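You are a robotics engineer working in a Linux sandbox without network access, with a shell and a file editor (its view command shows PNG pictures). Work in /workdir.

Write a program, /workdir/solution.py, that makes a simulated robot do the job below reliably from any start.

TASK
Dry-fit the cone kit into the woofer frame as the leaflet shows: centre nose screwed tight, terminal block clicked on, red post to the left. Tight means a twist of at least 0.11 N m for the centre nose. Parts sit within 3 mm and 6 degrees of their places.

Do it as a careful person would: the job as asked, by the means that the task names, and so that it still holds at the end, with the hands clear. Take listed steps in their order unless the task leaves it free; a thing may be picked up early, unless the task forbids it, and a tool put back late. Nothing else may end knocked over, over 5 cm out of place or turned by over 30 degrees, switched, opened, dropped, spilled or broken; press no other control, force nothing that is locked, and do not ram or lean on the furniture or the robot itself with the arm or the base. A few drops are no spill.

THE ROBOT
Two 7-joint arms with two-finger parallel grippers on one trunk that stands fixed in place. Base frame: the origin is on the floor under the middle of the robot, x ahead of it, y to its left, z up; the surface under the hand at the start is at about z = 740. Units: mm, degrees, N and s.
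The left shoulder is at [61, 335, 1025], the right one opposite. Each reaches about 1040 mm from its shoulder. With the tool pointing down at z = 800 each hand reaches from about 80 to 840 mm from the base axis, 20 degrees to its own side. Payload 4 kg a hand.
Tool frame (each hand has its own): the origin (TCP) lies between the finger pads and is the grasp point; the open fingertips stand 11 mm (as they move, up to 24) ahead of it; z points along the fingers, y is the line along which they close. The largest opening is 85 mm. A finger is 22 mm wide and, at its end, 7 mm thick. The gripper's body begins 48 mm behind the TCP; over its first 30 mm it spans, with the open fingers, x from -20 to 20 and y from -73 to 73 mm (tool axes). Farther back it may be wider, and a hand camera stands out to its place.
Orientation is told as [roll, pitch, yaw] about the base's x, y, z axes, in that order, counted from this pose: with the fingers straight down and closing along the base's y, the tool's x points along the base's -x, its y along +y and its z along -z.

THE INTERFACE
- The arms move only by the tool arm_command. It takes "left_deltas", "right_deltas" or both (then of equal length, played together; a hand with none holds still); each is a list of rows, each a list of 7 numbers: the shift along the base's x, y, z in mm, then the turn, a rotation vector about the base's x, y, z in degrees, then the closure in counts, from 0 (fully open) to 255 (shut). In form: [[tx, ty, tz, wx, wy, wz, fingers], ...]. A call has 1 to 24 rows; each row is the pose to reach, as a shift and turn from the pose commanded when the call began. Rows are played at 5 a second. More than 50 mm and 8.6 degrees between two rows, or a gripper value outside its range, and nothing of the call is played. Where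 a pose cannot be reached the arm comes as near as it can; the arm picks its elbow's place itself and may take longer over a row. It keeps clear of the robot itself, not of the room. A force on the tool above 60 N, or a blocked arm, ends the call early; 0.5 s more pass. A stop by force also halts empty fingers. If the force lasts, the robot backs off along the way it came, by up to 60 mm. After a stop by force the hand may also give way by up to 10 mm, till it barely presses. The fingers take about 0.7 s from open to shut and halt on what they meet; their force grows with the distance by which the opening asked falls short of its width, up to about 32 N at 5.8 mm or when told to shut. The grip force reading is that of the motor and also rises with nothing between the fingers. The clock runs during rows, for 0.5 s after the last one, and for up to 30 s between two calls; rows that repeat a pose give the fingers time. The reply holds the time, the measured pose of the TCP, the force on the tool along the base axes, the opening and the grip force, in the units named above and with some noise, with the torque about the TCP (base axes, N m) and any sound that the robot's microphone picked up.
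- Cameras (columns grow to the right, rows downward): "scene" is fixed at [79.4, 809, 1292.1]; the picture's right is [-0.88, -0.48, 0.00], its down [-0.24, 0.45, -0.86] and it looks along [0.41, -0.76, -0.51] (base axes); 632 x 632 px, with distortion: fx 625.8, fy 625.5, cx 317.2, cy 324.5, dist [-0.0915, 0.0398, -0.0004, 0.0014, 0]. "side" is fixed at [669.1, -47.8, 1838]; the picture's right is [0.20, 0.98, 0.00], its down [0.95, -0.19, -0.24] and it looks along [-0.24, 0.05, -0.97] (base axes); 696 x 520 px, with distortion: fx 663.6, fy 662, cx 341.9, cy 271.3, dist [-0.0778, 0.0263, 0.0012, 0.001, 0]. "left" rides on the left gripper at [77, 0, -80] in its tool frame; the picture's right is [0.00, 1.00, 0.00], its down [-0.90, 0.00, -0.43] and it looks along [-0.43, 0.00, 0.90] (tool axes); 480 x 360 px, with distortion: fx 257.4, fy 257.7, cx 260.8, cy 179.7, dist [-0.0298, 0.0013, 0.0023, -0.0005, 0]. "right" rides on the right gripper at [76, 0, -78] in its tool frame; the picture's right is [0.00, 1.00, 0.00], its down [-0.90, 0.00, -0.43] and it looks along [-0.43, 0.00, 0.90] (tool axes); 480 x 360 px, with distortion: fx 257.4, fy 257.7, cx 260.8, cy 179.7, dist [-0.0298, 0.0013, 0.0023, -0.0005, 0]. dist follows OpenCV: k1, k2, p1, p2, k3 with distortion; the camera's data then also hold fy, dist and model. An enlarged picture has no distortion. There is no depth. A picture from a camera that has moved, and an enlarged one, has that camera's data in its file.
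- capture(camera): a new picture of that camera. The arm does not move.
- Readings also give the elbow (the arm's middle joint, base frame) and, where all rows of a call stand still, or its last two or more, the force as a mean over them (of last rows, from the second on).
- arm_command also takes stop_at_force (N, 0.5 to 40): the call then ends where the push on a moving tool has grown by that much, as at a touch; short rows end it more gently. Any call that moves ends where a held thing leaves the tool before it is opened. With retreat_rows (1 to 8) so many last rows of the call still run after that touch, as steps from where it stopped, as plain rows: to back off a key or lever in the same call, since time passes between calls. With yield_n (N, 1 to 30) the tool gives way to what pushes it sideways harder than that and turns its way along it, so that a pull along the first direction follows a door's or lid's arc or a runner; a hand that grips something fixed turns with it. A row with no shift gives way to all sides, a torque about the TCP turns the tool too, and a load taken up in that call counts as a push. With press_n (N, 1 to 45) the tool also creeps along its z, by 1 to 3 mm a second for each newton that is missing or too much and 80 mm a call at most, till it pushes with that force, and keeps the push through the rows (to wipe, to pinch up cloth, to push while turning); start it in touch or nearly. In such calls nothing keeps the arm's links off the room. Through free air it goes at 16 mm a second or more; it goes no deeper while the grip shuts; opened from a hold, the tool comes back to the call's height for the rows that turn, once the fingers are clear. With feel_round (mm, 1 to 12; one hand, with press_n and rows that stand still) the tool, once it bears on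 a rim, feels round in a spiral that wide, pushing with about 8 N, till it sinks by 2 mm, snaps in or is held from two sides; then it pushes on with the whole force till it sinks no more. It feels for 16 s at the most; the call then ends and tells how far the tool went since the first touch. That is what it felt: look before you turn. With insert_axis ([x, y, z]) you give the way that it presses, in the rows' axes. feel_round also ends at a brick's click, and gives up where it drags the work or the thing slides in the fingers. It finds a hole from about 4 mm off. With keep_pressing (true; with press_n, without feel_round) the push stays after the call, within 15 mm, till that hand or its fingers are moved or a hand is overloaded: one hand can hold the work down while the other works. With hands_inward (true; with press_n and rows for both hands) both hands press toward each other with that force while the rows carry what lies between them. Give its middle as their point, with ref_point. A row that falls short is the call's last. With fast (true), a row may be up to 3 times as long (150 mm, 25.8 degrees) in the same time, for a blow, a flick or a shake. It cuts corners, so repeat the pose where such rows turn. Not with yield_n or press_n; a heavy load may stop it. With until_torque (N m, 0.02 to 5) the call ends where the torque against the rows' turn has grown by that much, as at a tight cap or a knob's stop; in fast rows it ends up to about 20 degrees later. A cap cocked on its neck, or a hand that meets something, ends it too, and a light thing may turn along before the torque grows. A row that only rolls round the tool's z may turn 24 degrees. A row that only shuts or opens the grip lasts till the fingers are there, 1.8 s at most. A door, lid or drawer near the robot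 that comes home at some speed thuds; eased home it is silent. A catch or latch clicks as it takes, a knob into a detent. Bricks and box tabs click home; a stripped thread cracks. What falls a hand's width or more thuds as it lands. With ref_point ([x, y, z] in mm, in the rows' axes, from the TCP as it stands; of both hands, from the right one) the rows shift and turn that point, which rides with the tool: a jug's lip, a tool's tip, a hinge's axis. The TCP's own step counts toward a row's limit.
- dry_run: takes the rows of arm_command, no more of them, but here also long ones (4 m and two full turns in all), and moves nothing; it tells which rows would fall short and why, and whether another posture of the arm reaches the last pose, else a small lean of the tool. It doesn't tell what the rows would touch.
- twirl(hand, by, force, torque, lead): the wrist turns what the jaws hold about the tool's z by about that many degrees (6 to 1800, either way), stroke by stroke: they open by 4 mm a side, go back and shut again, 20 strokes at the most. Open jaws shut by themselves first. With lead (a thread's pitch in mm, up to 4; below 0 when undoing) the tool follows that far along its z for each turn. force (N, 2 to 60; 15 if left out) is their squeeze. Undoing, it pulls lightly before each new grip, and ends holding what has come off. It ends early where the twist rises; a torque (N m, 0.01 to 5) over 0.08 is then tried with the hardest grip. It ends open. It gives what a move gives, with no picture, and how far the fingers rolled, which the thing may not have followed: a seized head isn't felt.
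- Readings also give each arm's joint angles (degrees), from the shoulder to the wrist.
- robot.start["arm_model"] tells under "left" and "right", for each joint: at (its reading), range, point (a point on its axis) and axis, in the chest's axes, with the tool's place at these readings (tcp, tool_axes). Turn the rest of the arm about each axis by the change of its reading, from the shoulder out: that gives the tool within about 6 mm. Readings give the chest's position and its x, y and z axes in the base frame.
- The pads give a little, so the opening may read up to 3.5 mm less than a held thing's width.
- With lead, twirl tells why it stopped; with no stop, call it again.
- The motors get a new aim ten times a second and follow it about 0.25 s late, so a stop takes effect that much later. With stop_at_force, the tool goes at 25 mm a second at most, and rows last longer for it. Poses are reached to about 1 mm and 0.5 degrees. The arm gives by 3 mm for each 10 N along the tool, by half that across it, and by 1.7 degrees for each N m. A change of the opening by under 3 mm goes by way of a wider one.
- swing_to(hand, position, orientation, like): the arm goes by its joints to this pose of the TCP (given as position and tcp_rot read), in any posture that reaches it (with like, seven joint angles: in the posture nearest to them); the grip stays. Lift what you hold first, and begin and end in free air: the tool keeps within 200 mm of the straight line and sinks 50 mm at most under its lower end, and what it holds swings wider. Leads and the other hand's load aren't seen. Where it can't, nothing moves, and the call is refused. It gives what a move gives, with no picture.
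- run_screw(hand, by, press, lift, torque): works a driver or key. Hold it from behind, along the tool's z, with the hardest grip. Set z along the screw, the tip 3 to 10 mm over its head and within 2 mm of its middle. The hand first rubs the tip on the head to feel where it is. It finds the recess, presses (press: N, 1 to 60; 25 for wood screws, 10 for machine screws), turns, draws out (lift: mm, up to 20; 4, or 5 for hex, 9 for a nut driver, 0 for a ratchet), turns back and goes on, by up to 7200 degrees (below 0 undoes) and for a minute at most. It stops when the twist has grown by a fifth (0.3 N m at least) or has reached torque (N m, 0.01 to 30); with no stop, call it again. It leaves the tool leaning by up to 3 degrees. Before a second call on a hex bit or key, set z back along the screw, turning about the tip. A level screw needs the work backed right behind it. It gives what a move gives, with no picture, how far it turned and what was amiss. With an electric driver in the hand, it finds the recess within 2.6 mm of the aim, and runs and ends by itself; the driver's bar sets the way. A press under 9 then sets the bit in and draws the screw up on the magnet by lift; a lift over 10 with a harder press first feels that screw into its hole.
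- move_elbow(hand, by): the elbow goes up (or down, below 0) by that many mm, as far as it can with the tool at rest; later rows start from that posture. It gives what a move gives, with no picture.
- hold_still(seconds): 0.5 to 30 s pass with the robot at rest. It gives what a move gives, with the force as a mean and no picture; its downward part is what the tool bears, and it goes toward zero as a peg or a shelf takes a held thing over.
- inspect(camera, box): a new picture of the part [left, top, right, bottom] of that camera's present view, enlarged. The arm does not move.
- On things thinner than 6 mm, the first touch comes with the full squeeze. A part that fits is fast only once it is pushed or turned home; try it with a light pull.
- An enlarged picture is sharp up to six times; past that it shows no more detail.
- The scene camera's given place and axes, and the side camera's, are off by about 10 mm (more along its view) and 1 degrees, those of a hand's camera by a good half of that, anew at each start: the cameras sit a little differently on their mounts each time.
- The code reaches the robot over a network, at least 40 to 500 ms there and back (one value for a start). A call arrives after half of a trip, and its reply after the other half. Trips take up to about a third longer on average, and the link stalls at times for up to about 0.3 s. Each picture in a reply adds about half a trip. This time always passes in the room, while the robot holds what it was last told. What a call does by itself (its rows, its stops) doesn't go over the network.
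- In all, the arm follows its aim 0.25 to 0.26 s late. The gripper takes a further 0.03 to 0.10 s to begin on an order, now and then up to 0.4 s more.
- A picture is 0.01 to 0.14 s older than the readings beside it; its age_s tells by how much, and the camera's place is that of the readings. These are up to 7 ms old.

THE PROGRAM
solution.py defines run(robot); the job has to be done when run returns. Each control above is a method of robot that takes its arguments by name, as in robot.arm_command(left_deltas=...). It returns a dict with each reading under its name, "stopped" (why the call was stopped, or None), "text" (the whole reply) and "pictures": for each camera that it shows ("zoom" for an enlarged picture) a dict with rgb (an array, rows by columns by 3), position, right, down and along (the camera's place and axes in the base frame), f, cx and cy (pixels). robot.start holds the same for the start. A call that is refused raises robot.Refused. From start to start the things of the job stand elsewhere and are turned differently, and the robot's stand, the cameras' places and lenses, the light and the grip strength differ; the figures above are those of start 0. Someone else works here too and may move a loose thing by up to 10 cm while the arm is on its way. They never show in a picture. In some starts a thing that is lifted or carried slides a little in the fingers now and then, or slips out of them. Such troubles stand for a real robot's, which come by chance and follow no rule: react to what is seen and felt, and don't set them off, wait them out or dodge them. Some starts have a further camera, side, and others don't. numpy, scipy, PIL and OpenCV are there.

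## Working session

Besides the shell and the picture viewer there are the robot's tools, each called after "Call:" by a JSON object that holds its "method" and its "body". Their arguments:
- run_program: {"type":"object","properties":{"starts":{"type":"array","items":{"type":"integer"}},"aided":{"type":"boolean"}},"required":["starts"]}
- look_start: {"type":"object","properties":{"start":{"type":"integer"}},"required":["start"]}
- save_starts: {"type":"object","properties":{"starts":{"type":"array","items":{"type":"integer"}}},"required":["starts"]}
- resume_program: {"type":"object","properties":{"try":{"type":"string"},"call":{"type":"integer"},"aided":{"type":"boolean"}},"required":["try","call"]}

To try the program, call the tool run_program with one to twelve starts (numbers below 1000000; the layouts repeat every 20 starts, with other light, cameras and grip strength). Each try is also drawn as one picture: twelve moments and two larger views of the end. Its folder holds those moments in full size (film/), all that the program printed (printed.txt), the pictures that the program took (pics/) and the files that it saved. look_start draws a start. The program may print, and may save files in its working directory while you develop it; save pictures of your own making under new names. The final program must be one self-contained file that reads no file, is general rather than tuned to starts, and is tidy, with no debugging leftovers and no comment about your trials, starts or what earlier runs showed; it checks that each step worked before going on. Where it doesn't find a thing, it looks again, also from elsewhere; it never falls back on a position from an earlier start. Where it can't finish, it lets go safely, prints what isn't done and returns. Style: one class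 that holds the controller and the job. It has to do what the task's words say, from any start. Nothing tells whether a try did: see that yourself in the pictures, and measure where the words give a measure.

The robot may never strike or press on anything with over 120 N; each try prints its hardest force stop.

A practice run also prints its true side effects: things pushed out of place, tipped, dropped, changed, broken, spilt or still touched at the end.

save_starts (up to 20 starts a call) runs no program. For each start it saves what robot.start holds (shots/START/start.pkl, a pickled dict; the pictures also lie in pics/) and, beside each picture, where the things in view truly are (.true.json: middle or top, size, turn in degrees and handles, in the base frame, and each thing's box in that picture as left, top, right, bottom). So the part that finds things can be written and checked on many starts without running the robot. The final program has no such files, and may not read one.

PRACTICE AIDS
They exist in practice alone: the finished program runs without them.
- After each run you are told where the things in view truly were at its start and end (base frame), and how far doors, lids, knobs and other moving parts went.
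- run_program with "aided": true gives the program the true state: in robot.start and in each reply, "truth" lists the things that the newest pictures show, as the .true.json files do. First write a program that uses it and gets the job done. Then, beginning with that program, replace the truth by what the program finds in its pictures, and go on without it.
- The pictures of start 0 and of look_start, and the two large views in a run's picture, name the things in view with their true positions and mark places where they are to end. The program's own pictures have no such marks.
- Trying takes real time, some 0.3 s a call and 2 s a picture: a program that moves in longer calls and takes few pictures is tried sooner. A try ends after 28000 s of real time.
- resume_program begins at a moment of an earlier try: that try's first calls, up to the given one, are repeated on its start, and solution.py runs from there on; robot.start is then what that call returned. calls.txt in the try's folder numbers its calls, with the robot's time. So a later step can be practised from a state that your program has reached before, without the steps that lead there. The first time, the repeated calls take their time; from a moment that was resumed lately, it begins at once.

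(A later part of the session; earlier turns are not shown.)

```bash
cd /workdir && cat src/p1.py
```

```text
"""Dry-fits the cone kit into the woofer frame, in the order of the leaflet.

Lengths are mm, angles degrees. A pose is a 4 x 4 matrix; a part's origin is the middle of its foot.
"""
from contextlib import suppress
from itertools import accumulate
from types import SimpleNamespace

import cv2
import numpy as np
from scipy.ndimage import gaussian_filter, gaussian_filter1d
from scipy.spatial.transform import Rotation

TABLE_Z = 740.0
TABLE_RGB = np.array([200.0, 172.0, 128.0])
UP = np.array([0.0, 0.0, 1.0])
TOOL_DOWN = np.diag([-1.0, 1.0, -1.0])
CAMERA_IN_TOOL = np.array([77.0, 0.0, -80.0])

# Colour keys: weights of red, green and blue.
LIGHT = np.array([0.3, 0.4, 0.3])
WARM = np.array([1.0, 0.0, -1.0])       # zero for any grey
ORANGE = np.array([0.7, 0.0, -1.1])     # zero for the table, in light or shade
RED = np.array([0.9, -1.0, 0.0])
ANY = np.zeros(3)                       # any change of colour


# ---------------------------------------------------------------- geometry

def pose_of(position, yaw=0.0, pitch=0.0, roll=0.0):
    pose = np.eye(4)
    pose[:3, :3] = Rotation.from_euler("xyz", [roll, pitch, yaw], degrees=True).as_matrix()
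    pose[:3, 3] = position
    return pose


def tool_pose(position, yaw=0.0, pitch=0.0, roll=0.0):
    pose = pose_of(position, yaw, pitch, roll)
    pose[:3, :3] = pose[:3, :3] @ TOOL_DOWN
    return pose


def apply(pose, points):
    return np.asarray(points, float) @ pose[:3, :3].T + pose[:3, 3]


def nudged(pose, change):
    """The pose shifted by change[:3] and turned by change[3:], both in its own axes."""
    step = np.eye(4)
    step[:3, :3] = cv2.Rodrigues(np.radians(change[3:]))[0]
    step[:3, 3] = change[:3]
    return pose @ step


def shifted(pose, shift):
    return pose_of(shift) @ pose


def yaw_of(pose):
    return np.degrees(np.arctan2(pose[1, 0], pose[0, 0]))


def tilt_of(pose):
    return np.degrees(np.arccos(np.clip(pose[2, 2], -1, 1)))


def wrapped(angle):
    return (angle + 180.0) % 360.0 - 180.0


def heading(angle):
    angle = np.radians(angle)
    return np.stack([np.cos(angle), np.sin(angle), np.zeros_like(angle)], -1)


def norm(vectors):
    return np.linalg.norm(vectors, axis=-1)


# ---------------------------------------------------------------- cameras

def make_view(picture, mount, balance):
    """A picture with its camera. mount corrects the camera's given pose, balance its colour cast."""
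    given = np.eye(4)
    axes = np.array([picture["right"], picture["down"], picture["along"]], float).T
    given[:3, :3] = Rotation.from_matrix(axes).as_matrix()
    given[:3, 3] = picture["position"]
    image = cv2.GaussianBlur(picture["rgb"].astype(np.float32) * np.float32(balance), (0, 0), 0.7)
    return SimpleNamespace(
        image=image, given=given, pose=nudged(given, mount), dist=picture.get("dist"), masks=None,
        focal=np.array([picture["f"], picture.get("fy", picture["f"])]),
        centre=np.array([picture["cx"], picture["cy"]]))


def project(view, points):
    local = (np.asarray(points, float) - view.pose[:3, 3]) @ view.pose[:3, :3]
    flat = local[..., :2] / np.maximum(local[..., 2:], 1e-3)
    if view.dist is not None:
        k1, k2, p1, p2, k3 = view.dist
        x, y = np.clip(flat[..., 0], -2, 2), np.clip(flat[..., 1], -2, 2)
        r = x * x + y * y
        scale = 1 + r * (k1 + r * (k2 + r * k3))
        flat = np.stack([x * scale + 2 * p1 * x * y + p2 * (r + 2 * x * x),
                         y * scale + p1 * (r + 2 * y * y) + 2 * p2 * x * y], -1)
    return flat * view.focal + view.centre


def in_picture(view, pixels, margin=2):
    height, width = view.image.shape[:2]
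    return ((pixels >= margin) & (pixels <= np.array([width, height]) - 1 - margin)).all(-1)


def sample(image, pixels):
    pixels = pixels.astype(np.float32)
    return cv2.remap(image, pixels[..., 0], pixels[..., 1], cv2.INTER_LINEAR,
                     borderMode=cv2.BORDER_REPLICATE)


def pixels_per_mm(view, point):
    return view.focal[0] / ((point - view.pose[:3, 3]) @ view.pose[:3, 2])


def behind(view, points, body):
    """Which points lie within a body's outline in the picture, or within a millimetre of it."""
    corners = cv2.convexHull(np.float32(project(view, body)))[:, 0]
    normals = (np.roll(corners, -1, 0) - corners)[:, ::-1] * [1, -1]
    beyond = ((project(view, points)[:, None] - corners) * normals).sum(2) / norm(normals)
    return beyond.max(1, initial=-np.inf) < 1.0 + pixels_per_mm(view, body.mean(0))


def plan_view(view, middle, half, step):
    """The picture resampled on the level plane through middle: colours, points and what is in view."""
    ticks = np.arange(-half, half + step / 2, step)
    points = np.stack(np.meshgrid(ticks, ticks, [0.0], indexing="ij"), -1)[:, :, 0] + middle
    pixels = project(view, points)
    blur = 0.4 * step * pixels_per_mm(view, middle)
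    image = cv2.GaussianBlur(view.image, (0, 0), blur) if blur > 0.7 else view.image
    return sample(image, pixels), points, in_picture(view, pixels)


# ---------------------------------------------------------------- edge models and their fit

def edge(points, along, outward, key, side=0):
    """Rows of an edge model. The colour key rises across the edge toward outward.

    side 1 (-1) keeps a point only where outward faces toward (away from) the camera.
    """
    columns = [np.broadcast_to(column, points.shape) for column in (points, along, outward, key)]
    return np.column_stack(columns + [np.full(len(points), side)])


def ring(radius, z, key, side=0, span=(0, 360), middle=(0, 0), count=72):
    angles = span[0] + (np.arange(count) + 0.5) / count * (span[1] - span[0])
    return edge(heading(angles) * radius + [*middle, z], heading(angles + 90), heading(angles), key, side)


def line(start, end, key, side=0, count=10):
    """A level edge; outward is to the right of the way from start to end."""
    start, end = np.array(start, float), np.array(end, float)
    along = (end - start) / norm(end - start)
    points = start + np.linspace(0.1, 0.9, count)[:, None] * (end - start)
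    return edge(points, along, np.cross(along, UP), key, side)


def revolved(profile):
    return np.vstack([heading(np.arange(0, 360, 5.0)) * radius + z * UP for radius, z in profile])


def cuboid(low, high, step=8.0):
    ticks = [np.linspace(a, b, int((b - a) / step) + 1 + (b > a)) for a, b in zip(low, high)]
    return np.stack(np.meshgrid(*ticks), -1).reshape(-1, 3)


def shape(edges=(), bodies=(), covers=()):
    """An edge model: fixed edges, the joint outline of bodies with their colour keys, and bodies that hide edges."""
    return SimpleNamespace(edges=np.vstack([np.zeros((0, 13)), *edges]), bodies=bodies, covers=covers)


def placed(model, pose):
    rows = model.edges
    rows = np.column_stack([apply(pose, rows[:, :3]), rows[:, 3:6] @ pose[:3, :3].T, rows[:, 6:9] @ pose[:3, :3].T,
                            rows[:, 9:]])
    return shape([rows], [(apply(pose, body), key) for body, key in model.bodies])


def outline(view, pose, body, key, count=72):
    """The edge model of a convex body's silhouette."""
    pixels = project(view, apply(pose, body))
    loop = cv2.convexHull(pixels.astype(np.float32), returnPoints=False)[:, 0]
    loop = np.append(loop, loop[0])
    run = np.append(0, np.cumsum(norm(np.diff(pixels[loop], axis=0))))
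    marks = (np.arange(count)[:, None] + [0.0, 0.5, 1.0]) / count * run[-1]
    before, points, after = np.stack([np.interp(marks, run, body[loop, k]) for k in range(3)], -1).swapaxes(0, 1)
    along = (after - before) / norm(after - before)[:, None]
    outward = np.cross(along, points - apply(np.linalg.inv(pose), view.pose[:3, 3]))
    outward *= (np.sign((outward * (points - body.mean(0))).sum(1)) / norm(outward))[:, None]
    return edge(points, along, outward, key)


def match_edges(view, model, pose, reach, hidden=None):
    """Pairs the model's points with the picture's edges up to reach mm away."""
    rows = model.edges
    for body, key in model.bodies:
        rim = outline(view, pose, body, key)
        for other in (other for other, _ in model.bodies if other is not body):
            rim = rim[~behind(view, apply(pose, rim[:, :3]), apply(pose, other))]
        rows = np.vstack([rows, rim])
    eye = apply(np.linalg.inv(pose), view.pose[:3, 3])
    rows = rows[rows[:, 12] * ((eye - rows[:, :3]) * rows[:, 6:9]).sum(1) >= 0]
    world = apply(pose, rows[:, :3])
    keep = in_picture(view, project(view, world), 4)
    for body in model.covers:
        keep &= ~behind(view, world, apply(pose, body))
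    if hidden is not None:
        keep &= ~hidden(view, world)
    rows = rows[keep]
    if len(rows) < 8:
        return None
    pixels = project(view, world[keep])
    along = project(view, apply(pose, rows[:, :3] + 0.1 * rows[:, 3:6])) - pixels
    outward = project(view, apply(pose, rows[:, :3] + 0.1 * rows[:, 6:9])) - pixels
    normals = along[:, ::-1] * [1, -1]
    normals *= (np.sign((normals * outward).sum(1)) / (norm(normals) + 1e-9))[:, None]
    scale = pixels_per_mm(view, pose[:3, 3])
    span = max(reach * scale, 1.5)
    steps = np.arange(-np.ceil(span) - 4, np.ceil(span) + 4.1, 0.5)
    colours = sample(view.image, pixels[:, None] + steps[None, :, None] * normals[:, None])
    change = 2 * gaussian_filter1d(colours, 1.6, axis=1, order=1)
    keys = rows[:, None, 9:12]
    slope = np.where(keys.any(2), (change * keys).sum(2), norm(change))
    peak = (slope >= np.roll(slope, 1, 1)) & (slope >= np.roll(slope, -1, 1)) & (abs(steps) <= span)
    merit = np.where(peak, slope * np.exp(-0.5 * (steps / span) ** 2), 0)
    index = np.arange(len(rows))
    best = np.clip(merit.argmax(1), 1, len(steps) - 2)
    low, top, high = (slope[index, best + k] for k in (-1, 0, 1))
    offset = steps[best] + 0.5 * np.clip(0.5 * (low - high) / (low - 2 * top + high - 1e-9), -0.5, 0.5)
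    return SimpleNamespace(view=view, points=rows[:, :3], normals=normals, found=merit[index, best] > 1.0,
                           pixels=pixels + offset[:, None] * normals)


def misfit(match, pose):
    """How far, in pixels, each model point lies from its edge."""
    gaps = ((project(match.view, apply(pose, match.points)) - match.pixels) * match.normals).sum(1)
    return gaps[match.found]


def robust_solve(residuals, values, spread, softness, rounds=4):
    """Gauss-Newton with Cauchy weights. spread is each value's prior about zero; 0 holds it."""
    values = values.copy()
    free = np.flatnonzero(spread)
    for _ in range(rounds):
        gaps = residuals(values)
        slopes = np.stack([(residuals(values + 0.01 * np.eye(len(values))[k]) - gaps) / 0.01 for k in free], 1)
        weighted = slopes.T / (1 + (gaps / softness) ** 2) / softness ** 2
        prior = 1 / spread[free] ** 2
        values[free] -= np.linalg.solve(weighted @ slopes + np.diag(prior), weighted @ gaps + prior * values[free])
    return values


def fit_model(views, model, start, spread, reaches=(4, 2, 1, 0.6), hidden=None):
    """Moves a model onto the edges in these views. Gives its pose and the share of points that agree."""
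    def residuals(trial):
        return np.concatenate([misfit(match, nudged(start, trial)) for match in matches])

    change, scale = np.zeros(6), pixels_per_mm(views[0], start[:3, 3])
    for reach in reaches:
        matches = [match_edges(view, model, nudged(start, change), reach, hidden) for view in views]
        if any(match is None or match.found.sum() < 8 for match in matches):
            return start, 0.0
        change = robust_solve(residuals, change, np.array(spread, float), max(0.5, 0.25 * reach * scale))
    agreeing = (abs(residuals(change)) < max(0.8, 0.35 * scale)).sum()
    return nudged(start, change), agreeing / sum(len(match.points) for match in matches)


def round_about(pose, radius):
    return [pose, *(shifted(pose, radius * way) for way in heading(np.arange(0, 360, 60.0)))]


def best_fit(views, model, starts, spread, reaches=(4, 2, 1, 0.6), hidden=None):
    return max((fit_model(views, model, start, spread, reaches, hidden) for start in starts), key=lambda fit: fit[1])
```

```bash
cd /workdir && cat src/p2.py
```

```text
# ---------------------------------------------------------------- the frame, the leaflet and the kit

RIM_RADIUS, RIM_Z, POST_Z = 79.0, 78.0, 84.0
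PIN_RADIUS, TAB_Z = 96.0, 71.5
ARC_INNER, ARC_OUTER, ARC_HALF_ANGLE, ARC_HEIGHT = 64.2, 75.7, 42.0, 9.6
ARC_MIDDLE = (ARC_INNER + ARC_OUTER) / 2
LEAFLET_HALF_WIDTH, LEAFLET_SLOPE = 210.0, np.array([193.0, 0.0, 265.0])


def frame_shape(empty):
    """The frame, with its tab toward -x."""
    corners = [(-80, 16.8, TAB_Z), (-105, 16.8, TAB_Z), (-105, -16.8, TAB_Z), (-80, -16.8, TAB_Z)]
    edges = [ring(RIM_RADIUS, z, WARM, side, (-165, 165), count=160) for z, side in ((RIM_Z, -1), (73, 1))]
    for start, end in zip(corners, corners[1:]):
        edges += [line(start, end, WARM, -1, 16), line(start - 2 * UP, end - 2 * UP, WARM, 1, 16)]
    for angle in range(0, 360, 60) if empty else ():
        window = (angle + 11, angle + 49)
        edges += [ring(63.15, 71, -WARM, -1, window, count=14), ring(63.15, 73.3, -WARM, 1, window, count=14)]
    return shape(edges)


def on_arc(angle, radius=ARC_MIDDLE, z=0.0):
    """A point of a gasket. It bulges toward +x, and its origin is under the middle of its strip."""
    return heading(angle) * radius + [-ARC_MIDDLE, 0, z]


def arc_shape():
    edges, span, middle = [], (-ARC_HALF_ANGLE + 1, ARC_HALF_ANGLE - 1), (-ARC_MIDDLE, 0)
    for z, side in ((ARC_HEIGHT, -1), (0, 1)):
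        edges += [ring(ARC_OUTER, z, -ORANGE, side, span, middle, 30),
                  ring(ARC_INNER, z, ORANGE, -side, span, middle, 30)]
        for angle, radii in ((ARC_HALF_ANGLE, (ARC_OUTER, ARC_INNER)), (-ARC_HALF_ANGLE, (ARC_INNER, ARC_OUTER))):
            edges.append(line(*(on_arc(angle, radius, z) for radius in radii), -ORANGE, side, 14))
    return shape(edges)


def edgewise_arc_shape(upper, lower):
    """A gasket as it shows when it stands on edge, with the radii of its upper and lower side."""
    angles, across = np.linspace(-ARC_HALF_ANGLE + 1, ARC_HALF_ANGLE - 1, 30), np.linspace(1, ARC_HEIGHT - 1, 12)
    flanks = [edge(on_arc(angles, radius, z), heading(angles + 90), outward, -ORANGE, side)
              for radius, side in ((upper, -1), (lower, 1)) for z, outward in ((0, -UP), (ARC_HEIGHT, UP))]
    ends = [edge(on_arc(end * ARC_HALF_ANGLE, ARC_OUTER) + across[:, None] * UP, UP, [0, end, 0], -ORANGE)
            for end in (1, -1)]
    return shape(flanks + ends)


def block_shape():
    """The terminal block, with its red post toward +y."""
    edges = []
    for z, post_z, side in ((15.6, 20.3, -1), (0, 16.3, 1)):
        corners = [(7.8, -15.7, z), (7.8, 15.7, z), (-7.8, 15.7, z), (-7.8, -15.7, z), (7.8, -15.7, z)]
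        edges += [line(start, end, LIGHT, side) for start, end in zip(corners, corners[1:])]
        edges += [ring(4.5, post_z, -RED, side, middle=(0, 8), count=36),
                  ring(4.5, post_z, -LIGHT, side, middle=(0, -8), count=36)]
    return shape(edges)


def kit_part(name, model, body, colour, area, **measures):
    """A part: its edge model, points on its surface, the test for its colour and its area seen from above.

    Among the measures, width is what the fingers grip, tips their height over the foot and spare their
    extra opening. closing, for a part that is not round, is the bearing along which they close.
    entry, inside and seat are the foot's heights where it meets the work, where it has surely gone in and
    where it rests; play is how far off it still goes in. When fitted, it must be seen within leeway of its place
    and with the quality match. holds are further places to grip it at. trust weighs its model against others,
    and ends are two patches of which the first is the redder.
    """
    defaults = {"closing": None, "play": 0.8, "leeway": 3.2, "match": 0.4, "holds": (), "trust": 1.0, "ends": (),
                "righted": None, "tint": colour, "fitted_model": model, "height": body[:, 2].max(),
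                "radius": norm(body[:, :2]).max()}
    return SimpleNamespace(name=name, model=model, body=body, colour=colour, area=area, **{**defaults, **measures})


def resting(part, hold, yaw, pitch):
    """The pose of a part on the table when turned by yaw and tipped toward +x, with the point hold over the origin."""
    turned = pose_of([0, 0, 0], pitch=pitch) @ pose_of([0, 0, -hold], yaw)
    return shifted(turned, -apply(turned, part.body)[:, 2].min() * UP)


def fallen(part, model, hold, area, width, ends=(), yaw=0.0, pitch=90.0, trust=0.9):
    """A part that has fallen over. Its origin is under the point hold mm from its foot.

    righted is its pose when tipped back about that point, far enough for it to settle on its next face.
    """
    rest = resting(part, hold, yaw, pitch)
    return kit_part(part.name, placed(model, rest), apply(rest, part.body), part.colour, area, width=width, tips=3,
                    spare=16, closing=90, trust=trust, tint=part.tint, ends=[apply(rest, end) for end in ends],
                    holds=[pose_of([shift, 0, 0]) for shift in (-14, -7, 7, 14)],
                    righted=resting(part, hold, yaw, max(pitch - 77, 0)) @ np.linalg.inv(rest))


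def edgewise_arc(pitch, upper, lower):
    """A gasket that stands on edge. righted holds it at a lean from which it falls flat."""
    rest = resting(ARC, ARC_HEIGHT / 2, 0, pitch)
    holds = [pose_of(apply(rest, on_arc(angle, z=ARC_HEIGHT / 2)) - 5 * UP) for angle in (-34.0, -20.0, 20.0, 34.0)]
    return kit_part(ARC.name, placed(edgewise_arc_shape(upper, lower), rest), apply(rest, ARC.body), ARC.colour,
                    (600, 2400), width=ARC_HEIGHT + 0.6, tips=5, spare=14, closing=0, trust=0.95, holds=holds,
                    righted=pose_of(4 * UP, pitch=42))


def is_fallen(part):
    return part.righted is not None


EMPTY_FRAME, FRAME, ARC_SHAPE = frame_shape(True), frame_shape(False), arc_shape()
FRAME_BODY = np.vstack([revolved([(RIM_RADIUS, RIM_Z), (RIM_RADIUS, 70), (60, 50), (45, 30), (45, 10)]),
                        revolved([(11, 55), (11, 70), (4, POST_Z)]), cuboid((-105, -17, 70), (-79, 17, 78))])
COIL_BODY = revolved([(13.9, 0), (13.9, 12), (13.3, 35), (13.3, 46), (13.3, 57.3)])
NOSE_BODY = revolved([(11.3, 0), (11.3, 23), (10.6, 28), (8.6, 33), (5.2, 38), (1.4, 41)])
TREBLE_BODY = revolved([(15.3, 0), (15.3, 10), (26, 20.4)])
BLOCK_BOX = cuboid((-7.8, -15.7, 0), (7.8, 15.7, 15.6))
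RED_POST, WHITE_POST = (revolved([(4.5, 15.6), (4.5, 20.3)]) + [0, side, 0] for side in (8, -8))

COIL = kit_part(
    "voice coil", shape([ring(11.9, 57.3, LIGHT)], [(COIL_BODY, -ORANGE)]), COIL_BODY, "orange", (400, 2400),
    fitted_model=shape([ring(11.3, 57.3, WARM), ring(13.3, 57.3, -WARM, -1)]),
    width=26.1, tips=34, spare=16, entry=71, inside=66, seat=12)
SPIDER = kit_part(
    "spider ring", shape([ring(14.3, 11.6, LIGHT), ring(16.5, 11.6, -LIGHT)],
                         [(revolved([(36, 0), (36, 2.4)]), -ORANGE)]),
    revolved([(36, 0), (36, 2.4), (16.5, 11.6)]), "yellow", (1800, 5500),
    width=32.6, tips=5, spare=14, entry=70, inside=66, seat=36)
WOOFER = kit_part(
    "woofer cone", shape([], [(revolved([(71.8, 25.6), (71.8, 27.1)]), LIGHT)]),
    revolved([(16.3, 0), (72, 25), (72, 26.5), (58, 30)]), "black", (9000, 21000),
    width=32.8, tips=10.5, spare=7, entry=70, inside=66, seat=48)
TREBLE = kit_part(
    "treble cone", shape([ring(26.0, 20.4, -LIGHT), ring(14.1, 10, LIGHT)]), TREBLE_BODY, "cream", (900, 4200),
    fitted_model=shape([ring(26.0, 20.4, -LIGHT)]), tint="table",
    width=50.6, tips=9, spare=16, entry=70, inside=67, seat=64, leeway=2.4, match=0.68)
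NOSE = kit_part(
    "centre nose", shape([], [(NOSE_BODY, ANY)]), NOSE_BODY, "grey", (90, 1100),
    width=22.4, tips=15, spare=16, entry=84, inside=81, seat=78.2)
ARC = kit_part(
    "gasket arc", ARC_SHAPE, ARC_SHAPE.edges[:, :3], "orange", (800, 2400),
    holds=[pose_of(on_arc(angle), angle) for angle in (-24.0, -12.0, 12.0, 24.0)],
    width=13, tips=4.8, spare=14, closing=0, entry=78, inside=76.3, seat=75, play=1.6, leeway=2.1)
BLOCK = kit_part(
    "terminal block", block_shape(), np.vstack([BLOCK_BOX, RED_POST[::6], WHITE_POST[::6]]), "red and black",
    (300, 1300), width=31.9, tips=4.5, spare=14, closing=90, entry=78, inside=73, seat=71.3)
NOSE_TIGHT_Z = 72.0

STEPS = [COIL, SPIDER, WOOFER, TREBLE, NOSE, ARC, ARC, ARC, ARC, BLOCK]
KIT = {part.name: part for part in STEPS}
WINDING = heading(np.linspace(125, 235, 24)) * 13 + 12 * UP
LYING_COIL = shape([edge(WINDING, np.cross(UP, WINDING) / 13, UP, LIGHT)],
                   [(revolved([(13.3, 0), (13.3, 12), (13, 56.4)]), -RED)])
TUMBLED_BLOCK = shape([], [(BLOCK_BOX, LIGHT), (RED_POST, -RED), (WHITE_POST, WARM)])
FALLEN = [
    fallen(COIL, LYING_COIL, 29, (900, 2600), COIL.width, (WINDING - 6 * UP, WINDING + 38 * UP)),
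    fallen(NOSE, NOSE.model, 15.5, (90, 1300), NOSE.width),
    fallen(TREBLE, shape([], [(TREBLE_BODY, ANY)]), 20, (500, 3500), TREBLE.width, pitch=62),
    *(fallen(BLOCK, TUMBLED_BLOCK, 10, (200, 1300), width, (RED_POST, WHITE_POST), yaw)
      for width, yaw in ((BLOCK.width, 0), (BLOCK.width, 180), (15.9, 90), (15.9, 270))),
    fallen(BLOCK, shape([], [(BLOCK_BOX, LIGHT)]), 8, (300, 1300), BLOCK.width, pitch=180, trust=0.6),
    edgewise_arc(90, ARC_INNER, ARC_OUTER), edgewise_arc(-90, ARC_OUTER, ARC_INNER)]


# ---------------------------------------------------------------- finding things

def disc(radius):
    return cv2.getStructuringElement(cv2.MORPH_ELLIPSE, (2 * max(int(round(radius)), 1) + 1,) * 2)


def colour_masks(view):
    """Which pixels have the table's colour, and which that of each kind of part."""
    if view.masks is not None:
        return view.masks
    red, green, blue = np.moveaxis(np.log(view.image + 8), -1, 0)
    warm, ruddy, light = red - blue - 0.42, red - green - 0.145, green - np.log(180)
    scale = view.focal[0] / (view.pose[2, 3] - TABLE_Z)
    table = (abs(warm) < 0.15) & (abs(ruddy) < 0.1) & (light > -1.1)
    smooth = cv2.GaussianBlur(light, (0, 0), max(0.5, 0.5 * scale))
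    sharp = np.hypot(*np.gradient(smooth)) * scale > 0.028
    plain = cv2.erode(np.uint8(table), disc(4 * scale)) > 0
    masks = {
        "orange": (warm > 0.2) & (ruddy > 0.14),
        "yellow": (warm > 0.35) & (ruddy < 0.2 * warm),
        "black": (warm < -0.22) & (light < -0.4),
        "cream": cv2.morphologyEx(np.uint8(sharp & plain), cv2.MORPH_CLOSE, disc(6 * scale)),
        "grey": (cv2.GaussianBlur(warm, (0, 0), scale) < -0.1) & (light > -1.0),
        "red and black": (warm < -0.15) | (ruddy > 0.3) | (light < -1.1),
        "table": table}
    view.masks = {colour: np.uint8(mask) for colour, mask in masks.items()}
    return view.masks


def colours_at(view, pose, points):
    return sample(view.image, project(view, apply(pose, points))[None])[0].T + 4


def has_colour(view, part, pose):
    """False where an orange or dark part's pose shows nothing of that colour: the frame's edges can match a model."""
    red, green, _ = colours_at(view, pose, part.body)
    shares = {"orange": np.mean(red > 1.3 * green) / 0.06, "red and black": np.mean(green < 85) / 0.4}
    return shares.get(part.colour, 1.0) >= 1.0


def doubt(view, part, pose):
    """By how much a match counts for less because the colours don't bear it out."""
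    redness = [np.log(red / green).mean() for red, green, _ in (colours_at(view, pose, end) for end in part.ends)]
    wrong_way = np.clip(1 - (redness[0] - redness[1]) / 0.12, 0, 1) if redness else 0
    return 0.4 * wrong_way + (not has_colour(view, part, pose))


def on_level(view, pixels, z):
    """The points at height z that are seen at these pixels of a picture without distortion."""
    rays = np.append((pixels - view.centre) / view.focal, np.ones_like(pixels[..., :1]), -1) @ view.pose[:3, :3].T
    return view.pose[:3, 3] + rays * (z - view.pose[2, 3]) / rays[..., 2:]


def blobs(view, part, table_z):
    """The outlines of patches that have the part's colour and size and lie on the table."""
    masks = colour_masks(view)
    scale = view.focal[0] / (view.pose[2, 3] - table_z)
    for contour in cv2.findContours(masks[part.colour], cv2.RETR_LIST, cv2.CHAIN_APPROX_NONE)[0]:
        pixels = contour[:, 0].astype(float)
        if len(pixels) < 8 or cv2.contourArea(contour, True) > 0 or not in_picture(view, pixels).all():
            continue
        points = on_level(view, pixels, table_z + part.height / 2)
        if not part.area[0] < cv2.contourArea(np.float32(points[:, :2])) < part.area[1]:
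            continue
        patch = cv2.drawContours(np.zeros_like(masks["table"]), [contour], -1, 1, -1)
        around = cv2.dilate(patch, disc(12 * scale)) > cv2.dilate(patch, disc(4 * scale))
        if masks["table"][around].mean() > 0.55:
            yield points


def pale_discs(view, part, table_z):
    """The outlines of discs of the part's size that have the table's colour but are a little lighter."""
    middle = on_level(view, np.array(view.image.shape[1::-1]) / 2, table_z + part.height)
    colours, points, seen = plan_view(view, middle, 400, 1.5)
    table = sample(colour_masks(view)["table"], project(view, points))
    slopes = np.gradient(np.log(colours @ LIGHT + 8))
    offsets = np.meshgrid(*[np.arange(-30, 31, 1.5)] * 2, indexing="ij")
    band = abs(np.hypot(*offsets) - part.radius) < 1.2
    score = -sum(cv2.filter2D(seen * table * slope / (np.hypot(*slopes) + 0.02), -1, band * offset / band.sum())
                 for slope, offset in zip(slopes, offsets)) / part.radius
    for spot in points[(score > 0.3) & (score == cv2.dilate(score, disc(15)))]:
        yield spot + part.radius * heading(np.arange(0, 360, 30.0))


def find_parts(view, part, table_z):
    """The parts of that kind that rest on the table in this view, as pairs of pose and quality."""
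    for points in (pale_discs if part is TREBLE else blobs)(view, part, table_z):
        middle, size, turn = cv2.minAreaRect(np.float32(points[:, :2]))
        if part.closing is None:
            starts = round_about(pose_of([*middle, table_z]), 5)
        else:
            inset = (part.body.min(0) + part.body.max(0)) / 2 * [1, 1, 0]
            turn += 90 * (size[0] > size[1])
            flips = range(0, 360, 18) if is_fallen(part) else (-15, 0, 15, 165, 180, 195)
            starts = [pose_of([*middle, table_z], turn + flip) @ pose_of(-inset) for flip in flips]
        spread = [8, 8, 0, 0, 0, 0 if part.closing is None else 10]
        fits = (fit_model([view], part.model, start, spread, (5, 3, 1.5, 0.8)) for start in starts)
        yield max(((pose, quality - doubt(view, part, pose)) for pose, quality in fits), key=lambda fit: fit[1])


def likely_poses(views, part, frame, known):
    """Poses on top of the frame at which the part covers its own colour in all views, and no more than that.

    They are drawn by chance and bred from the best. known are points on things that are accounted for.
    """
    def merit(view, mask, world, reach):
        pixels = np.float32(project(view, world))
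        rim = np.take_along_axis(pixels, (ways @ pixels.swapaxes(1, 2)).argmax(2)[..., None], 1)
        step = ways * reach * pixels_per_mm(view, top)
        return sample(mask, pixels).mean(1) + (sample(mask, rim - step) - sample(mask, rim + step)).mean(1)

    rng, middle, top = np.random.default_rng(0), part.body.mean(0), apply(frame, RIM_Z * UP)
    points, ways = rng.choice(part.body, 64, replace=False) - middle, np.float32(heading(np.arange(0, 360, 20))[:, :2])
    masks = [np.float32(colour_masks(view)[part.tint]) for view in views]
    for view, mask in zip(views, masks):
        for pixel in project(view, known):
            cv2.circle(mask, np.int32(pixel).tolist(), int(6 * pixels_per_mm(view, top)), 0, -1)
        mask[:] = cv2.GaussianBlur(mask, (0, 0), pixels_per_mm(view, top))
    limits = np.array([[-95, -95, 45, -360, -42, -42], [95, 95, 105, 360, 42, 42]])
    draws = rng.uniform(*limits, (30000, 6))
    for reach in (8, 6, 4, 3, 2, 1.5):
        turns = Rotation.from_euler("zyx", draws[:, 3:], degrees=True).as_matrix()
        world = points @ turns.swapaxes(1, 2) + (frame[:3, 3] + draws[:, :3])[:, None]
        best = draws[np.argsort(-np.minimum(*(merit(view, mask, world, reach) for view, mask in zip(views, masks))))]
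        draws = (best[:200].repeat(30, 0) + reach * rng.normal(0, [0.6, 0.6, 0.9, 2, 2, 2], (6000, 6))).clip(*limits)
    return [pose_of(frame[:3, 3] + draw[:3], roll=draw[5]) @ pose_of([0, 0, 0], pitch=draw[4])
            @ pose_of([0, 0, 0], draw[3]) @ pose_of(-middle) for draw in best[:100:5]]


def find_frame(view, middle, half, model, scales=(1.0,), yaws=range(-21, 22, 7)):
    """The frame's pose and quality. Its rim is a band that lacks the table's colour, with table round it."""
    step = 2.0
    colours, points, seen = plan_view(view, middle + RIM_Z * UP, half + 90, step)
    warm = np.log((colours[..., 0] + 8) / (colours[..., 2] + 8)) - 0.42
    table = np.where(seen, np.clip(1.6 - abs(warm) / 0.16, 0, 1), 0.5).astype(np.float32)
    radius = np.hypot(*np.meshgrid(*[np.arange(-100, 101, step)] * 2))
    best, spot = -np.inf, None
    for scale in scales:
        band, outside = ((radius > low * scale) & (radius < high * scale) for low, high in ((70, 78), (80, 87)))
        score = cv2.filter2D(table, -1, np.float32(outside / outside.sum() - band / band.sum()))
        score[abs(points - middle)[..., :2].max(-1) > half] = -1
        if score.max() > best:
            best, eye = score.max(), view.pose[:3, 3]
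            spot = eye + (points[np.unravel_index(score.argmax(), score.shape)] - eye) / scale
    spread = [5, 5, 10 * (len(scales) > 1), 0, 0, 5]
    pose, quality = best_fit([view], model, [pose_of(spot - RIM_Z * UP, yaw) for yaw in yaws], spread)
    return pose, min(quality, best + 0.2)


def find_leaflet(views, frame):
    """The pose of the middle of the leaflet's foot: a grey board behind the frame. None without one."""
    across = np.linspace(-195, 195, 14)[:, None] * [0, 1, 0]
    rising = np.linspace(0.05, 0.3, 5)[:, None] * LEAFLET_SLOPE
    inside, outside = (np.vstack([across + [margin, 0, 0], *(rising + [0, side * (LEAFLET_HALF_WIDTH - margin), 0]
                                                             for side in (1, -1))]) for margin in (6, -6))
    tables = [np.float32(colour_masks(view)["table"]) for view in views]

    def contrast(spots, yaw):
        total, count = 0.0, 1e-6
        for view, table in zip(views, tables):
            first, second = (project(view, spots[:, None] + apply(pose_of([0, 0, 0], yaw), points))
                             for points in (inside, outside))
            seen = in_picture(view, first) & in_picture(view, second)
            total, count = total + seen * (sample(table, second) - sample(table, first)), count + seen
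        return (total / count).mean(1)

    spots = cuboid(frame[:3, 3] + [100, -260, 0], frame[:3, 3] + [380, 260, 0], 6.0)
    scores = {yaw: contrast(spots, yaw) for yaw in range(-12, 13, 2)}
    yaw = max(scores, key=lambda turn: scores[turn].max())
    return pose_of(spots[scores[yaw].argmax()], yaw) if scores[yaw].max() > 0.4 else None


def calibrate(views, sightings):
    """The camera's mount and the frame's pose that explain all views of the empty frame; and the misfit left."""
    start = pose_of([*np.mean([pose[:2, 3] for pose in sightings], 0), TABLE_Z], yaw_of(sightings[0]))
    spread = np.array([6, 6, 12, 0.7, 0.7, 0.7, 30, 30, 0, 0, 0, 10])
    values = np.zeros(12)
    matches = [match_edges(view, EMPTY_FRAME, pose, 1.5) for view, pose in zip(views, sightings)]

    def residuals(trial):
        for view in views:
            view.pose = nudged(view.given, trial[:6])
        return np.concatenate([misfit(match, nudged(start, trial[6:])) for match in matches])

    for softness in (30, 3):
        values = robust_solve(residuals, values, spread, softness)
    for reach in (2, 1, 1, 1):
        residuals(values)
        matches = [match_edges(view, EMPTY_FRAME, nudged(start, values[6:]), reach) for view in views]
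        values = robust_solve(residuals, values, spread, 0.5)
    return values[:6], nudged(start, values[6:]), np.median(abs(residuals(values)))
```

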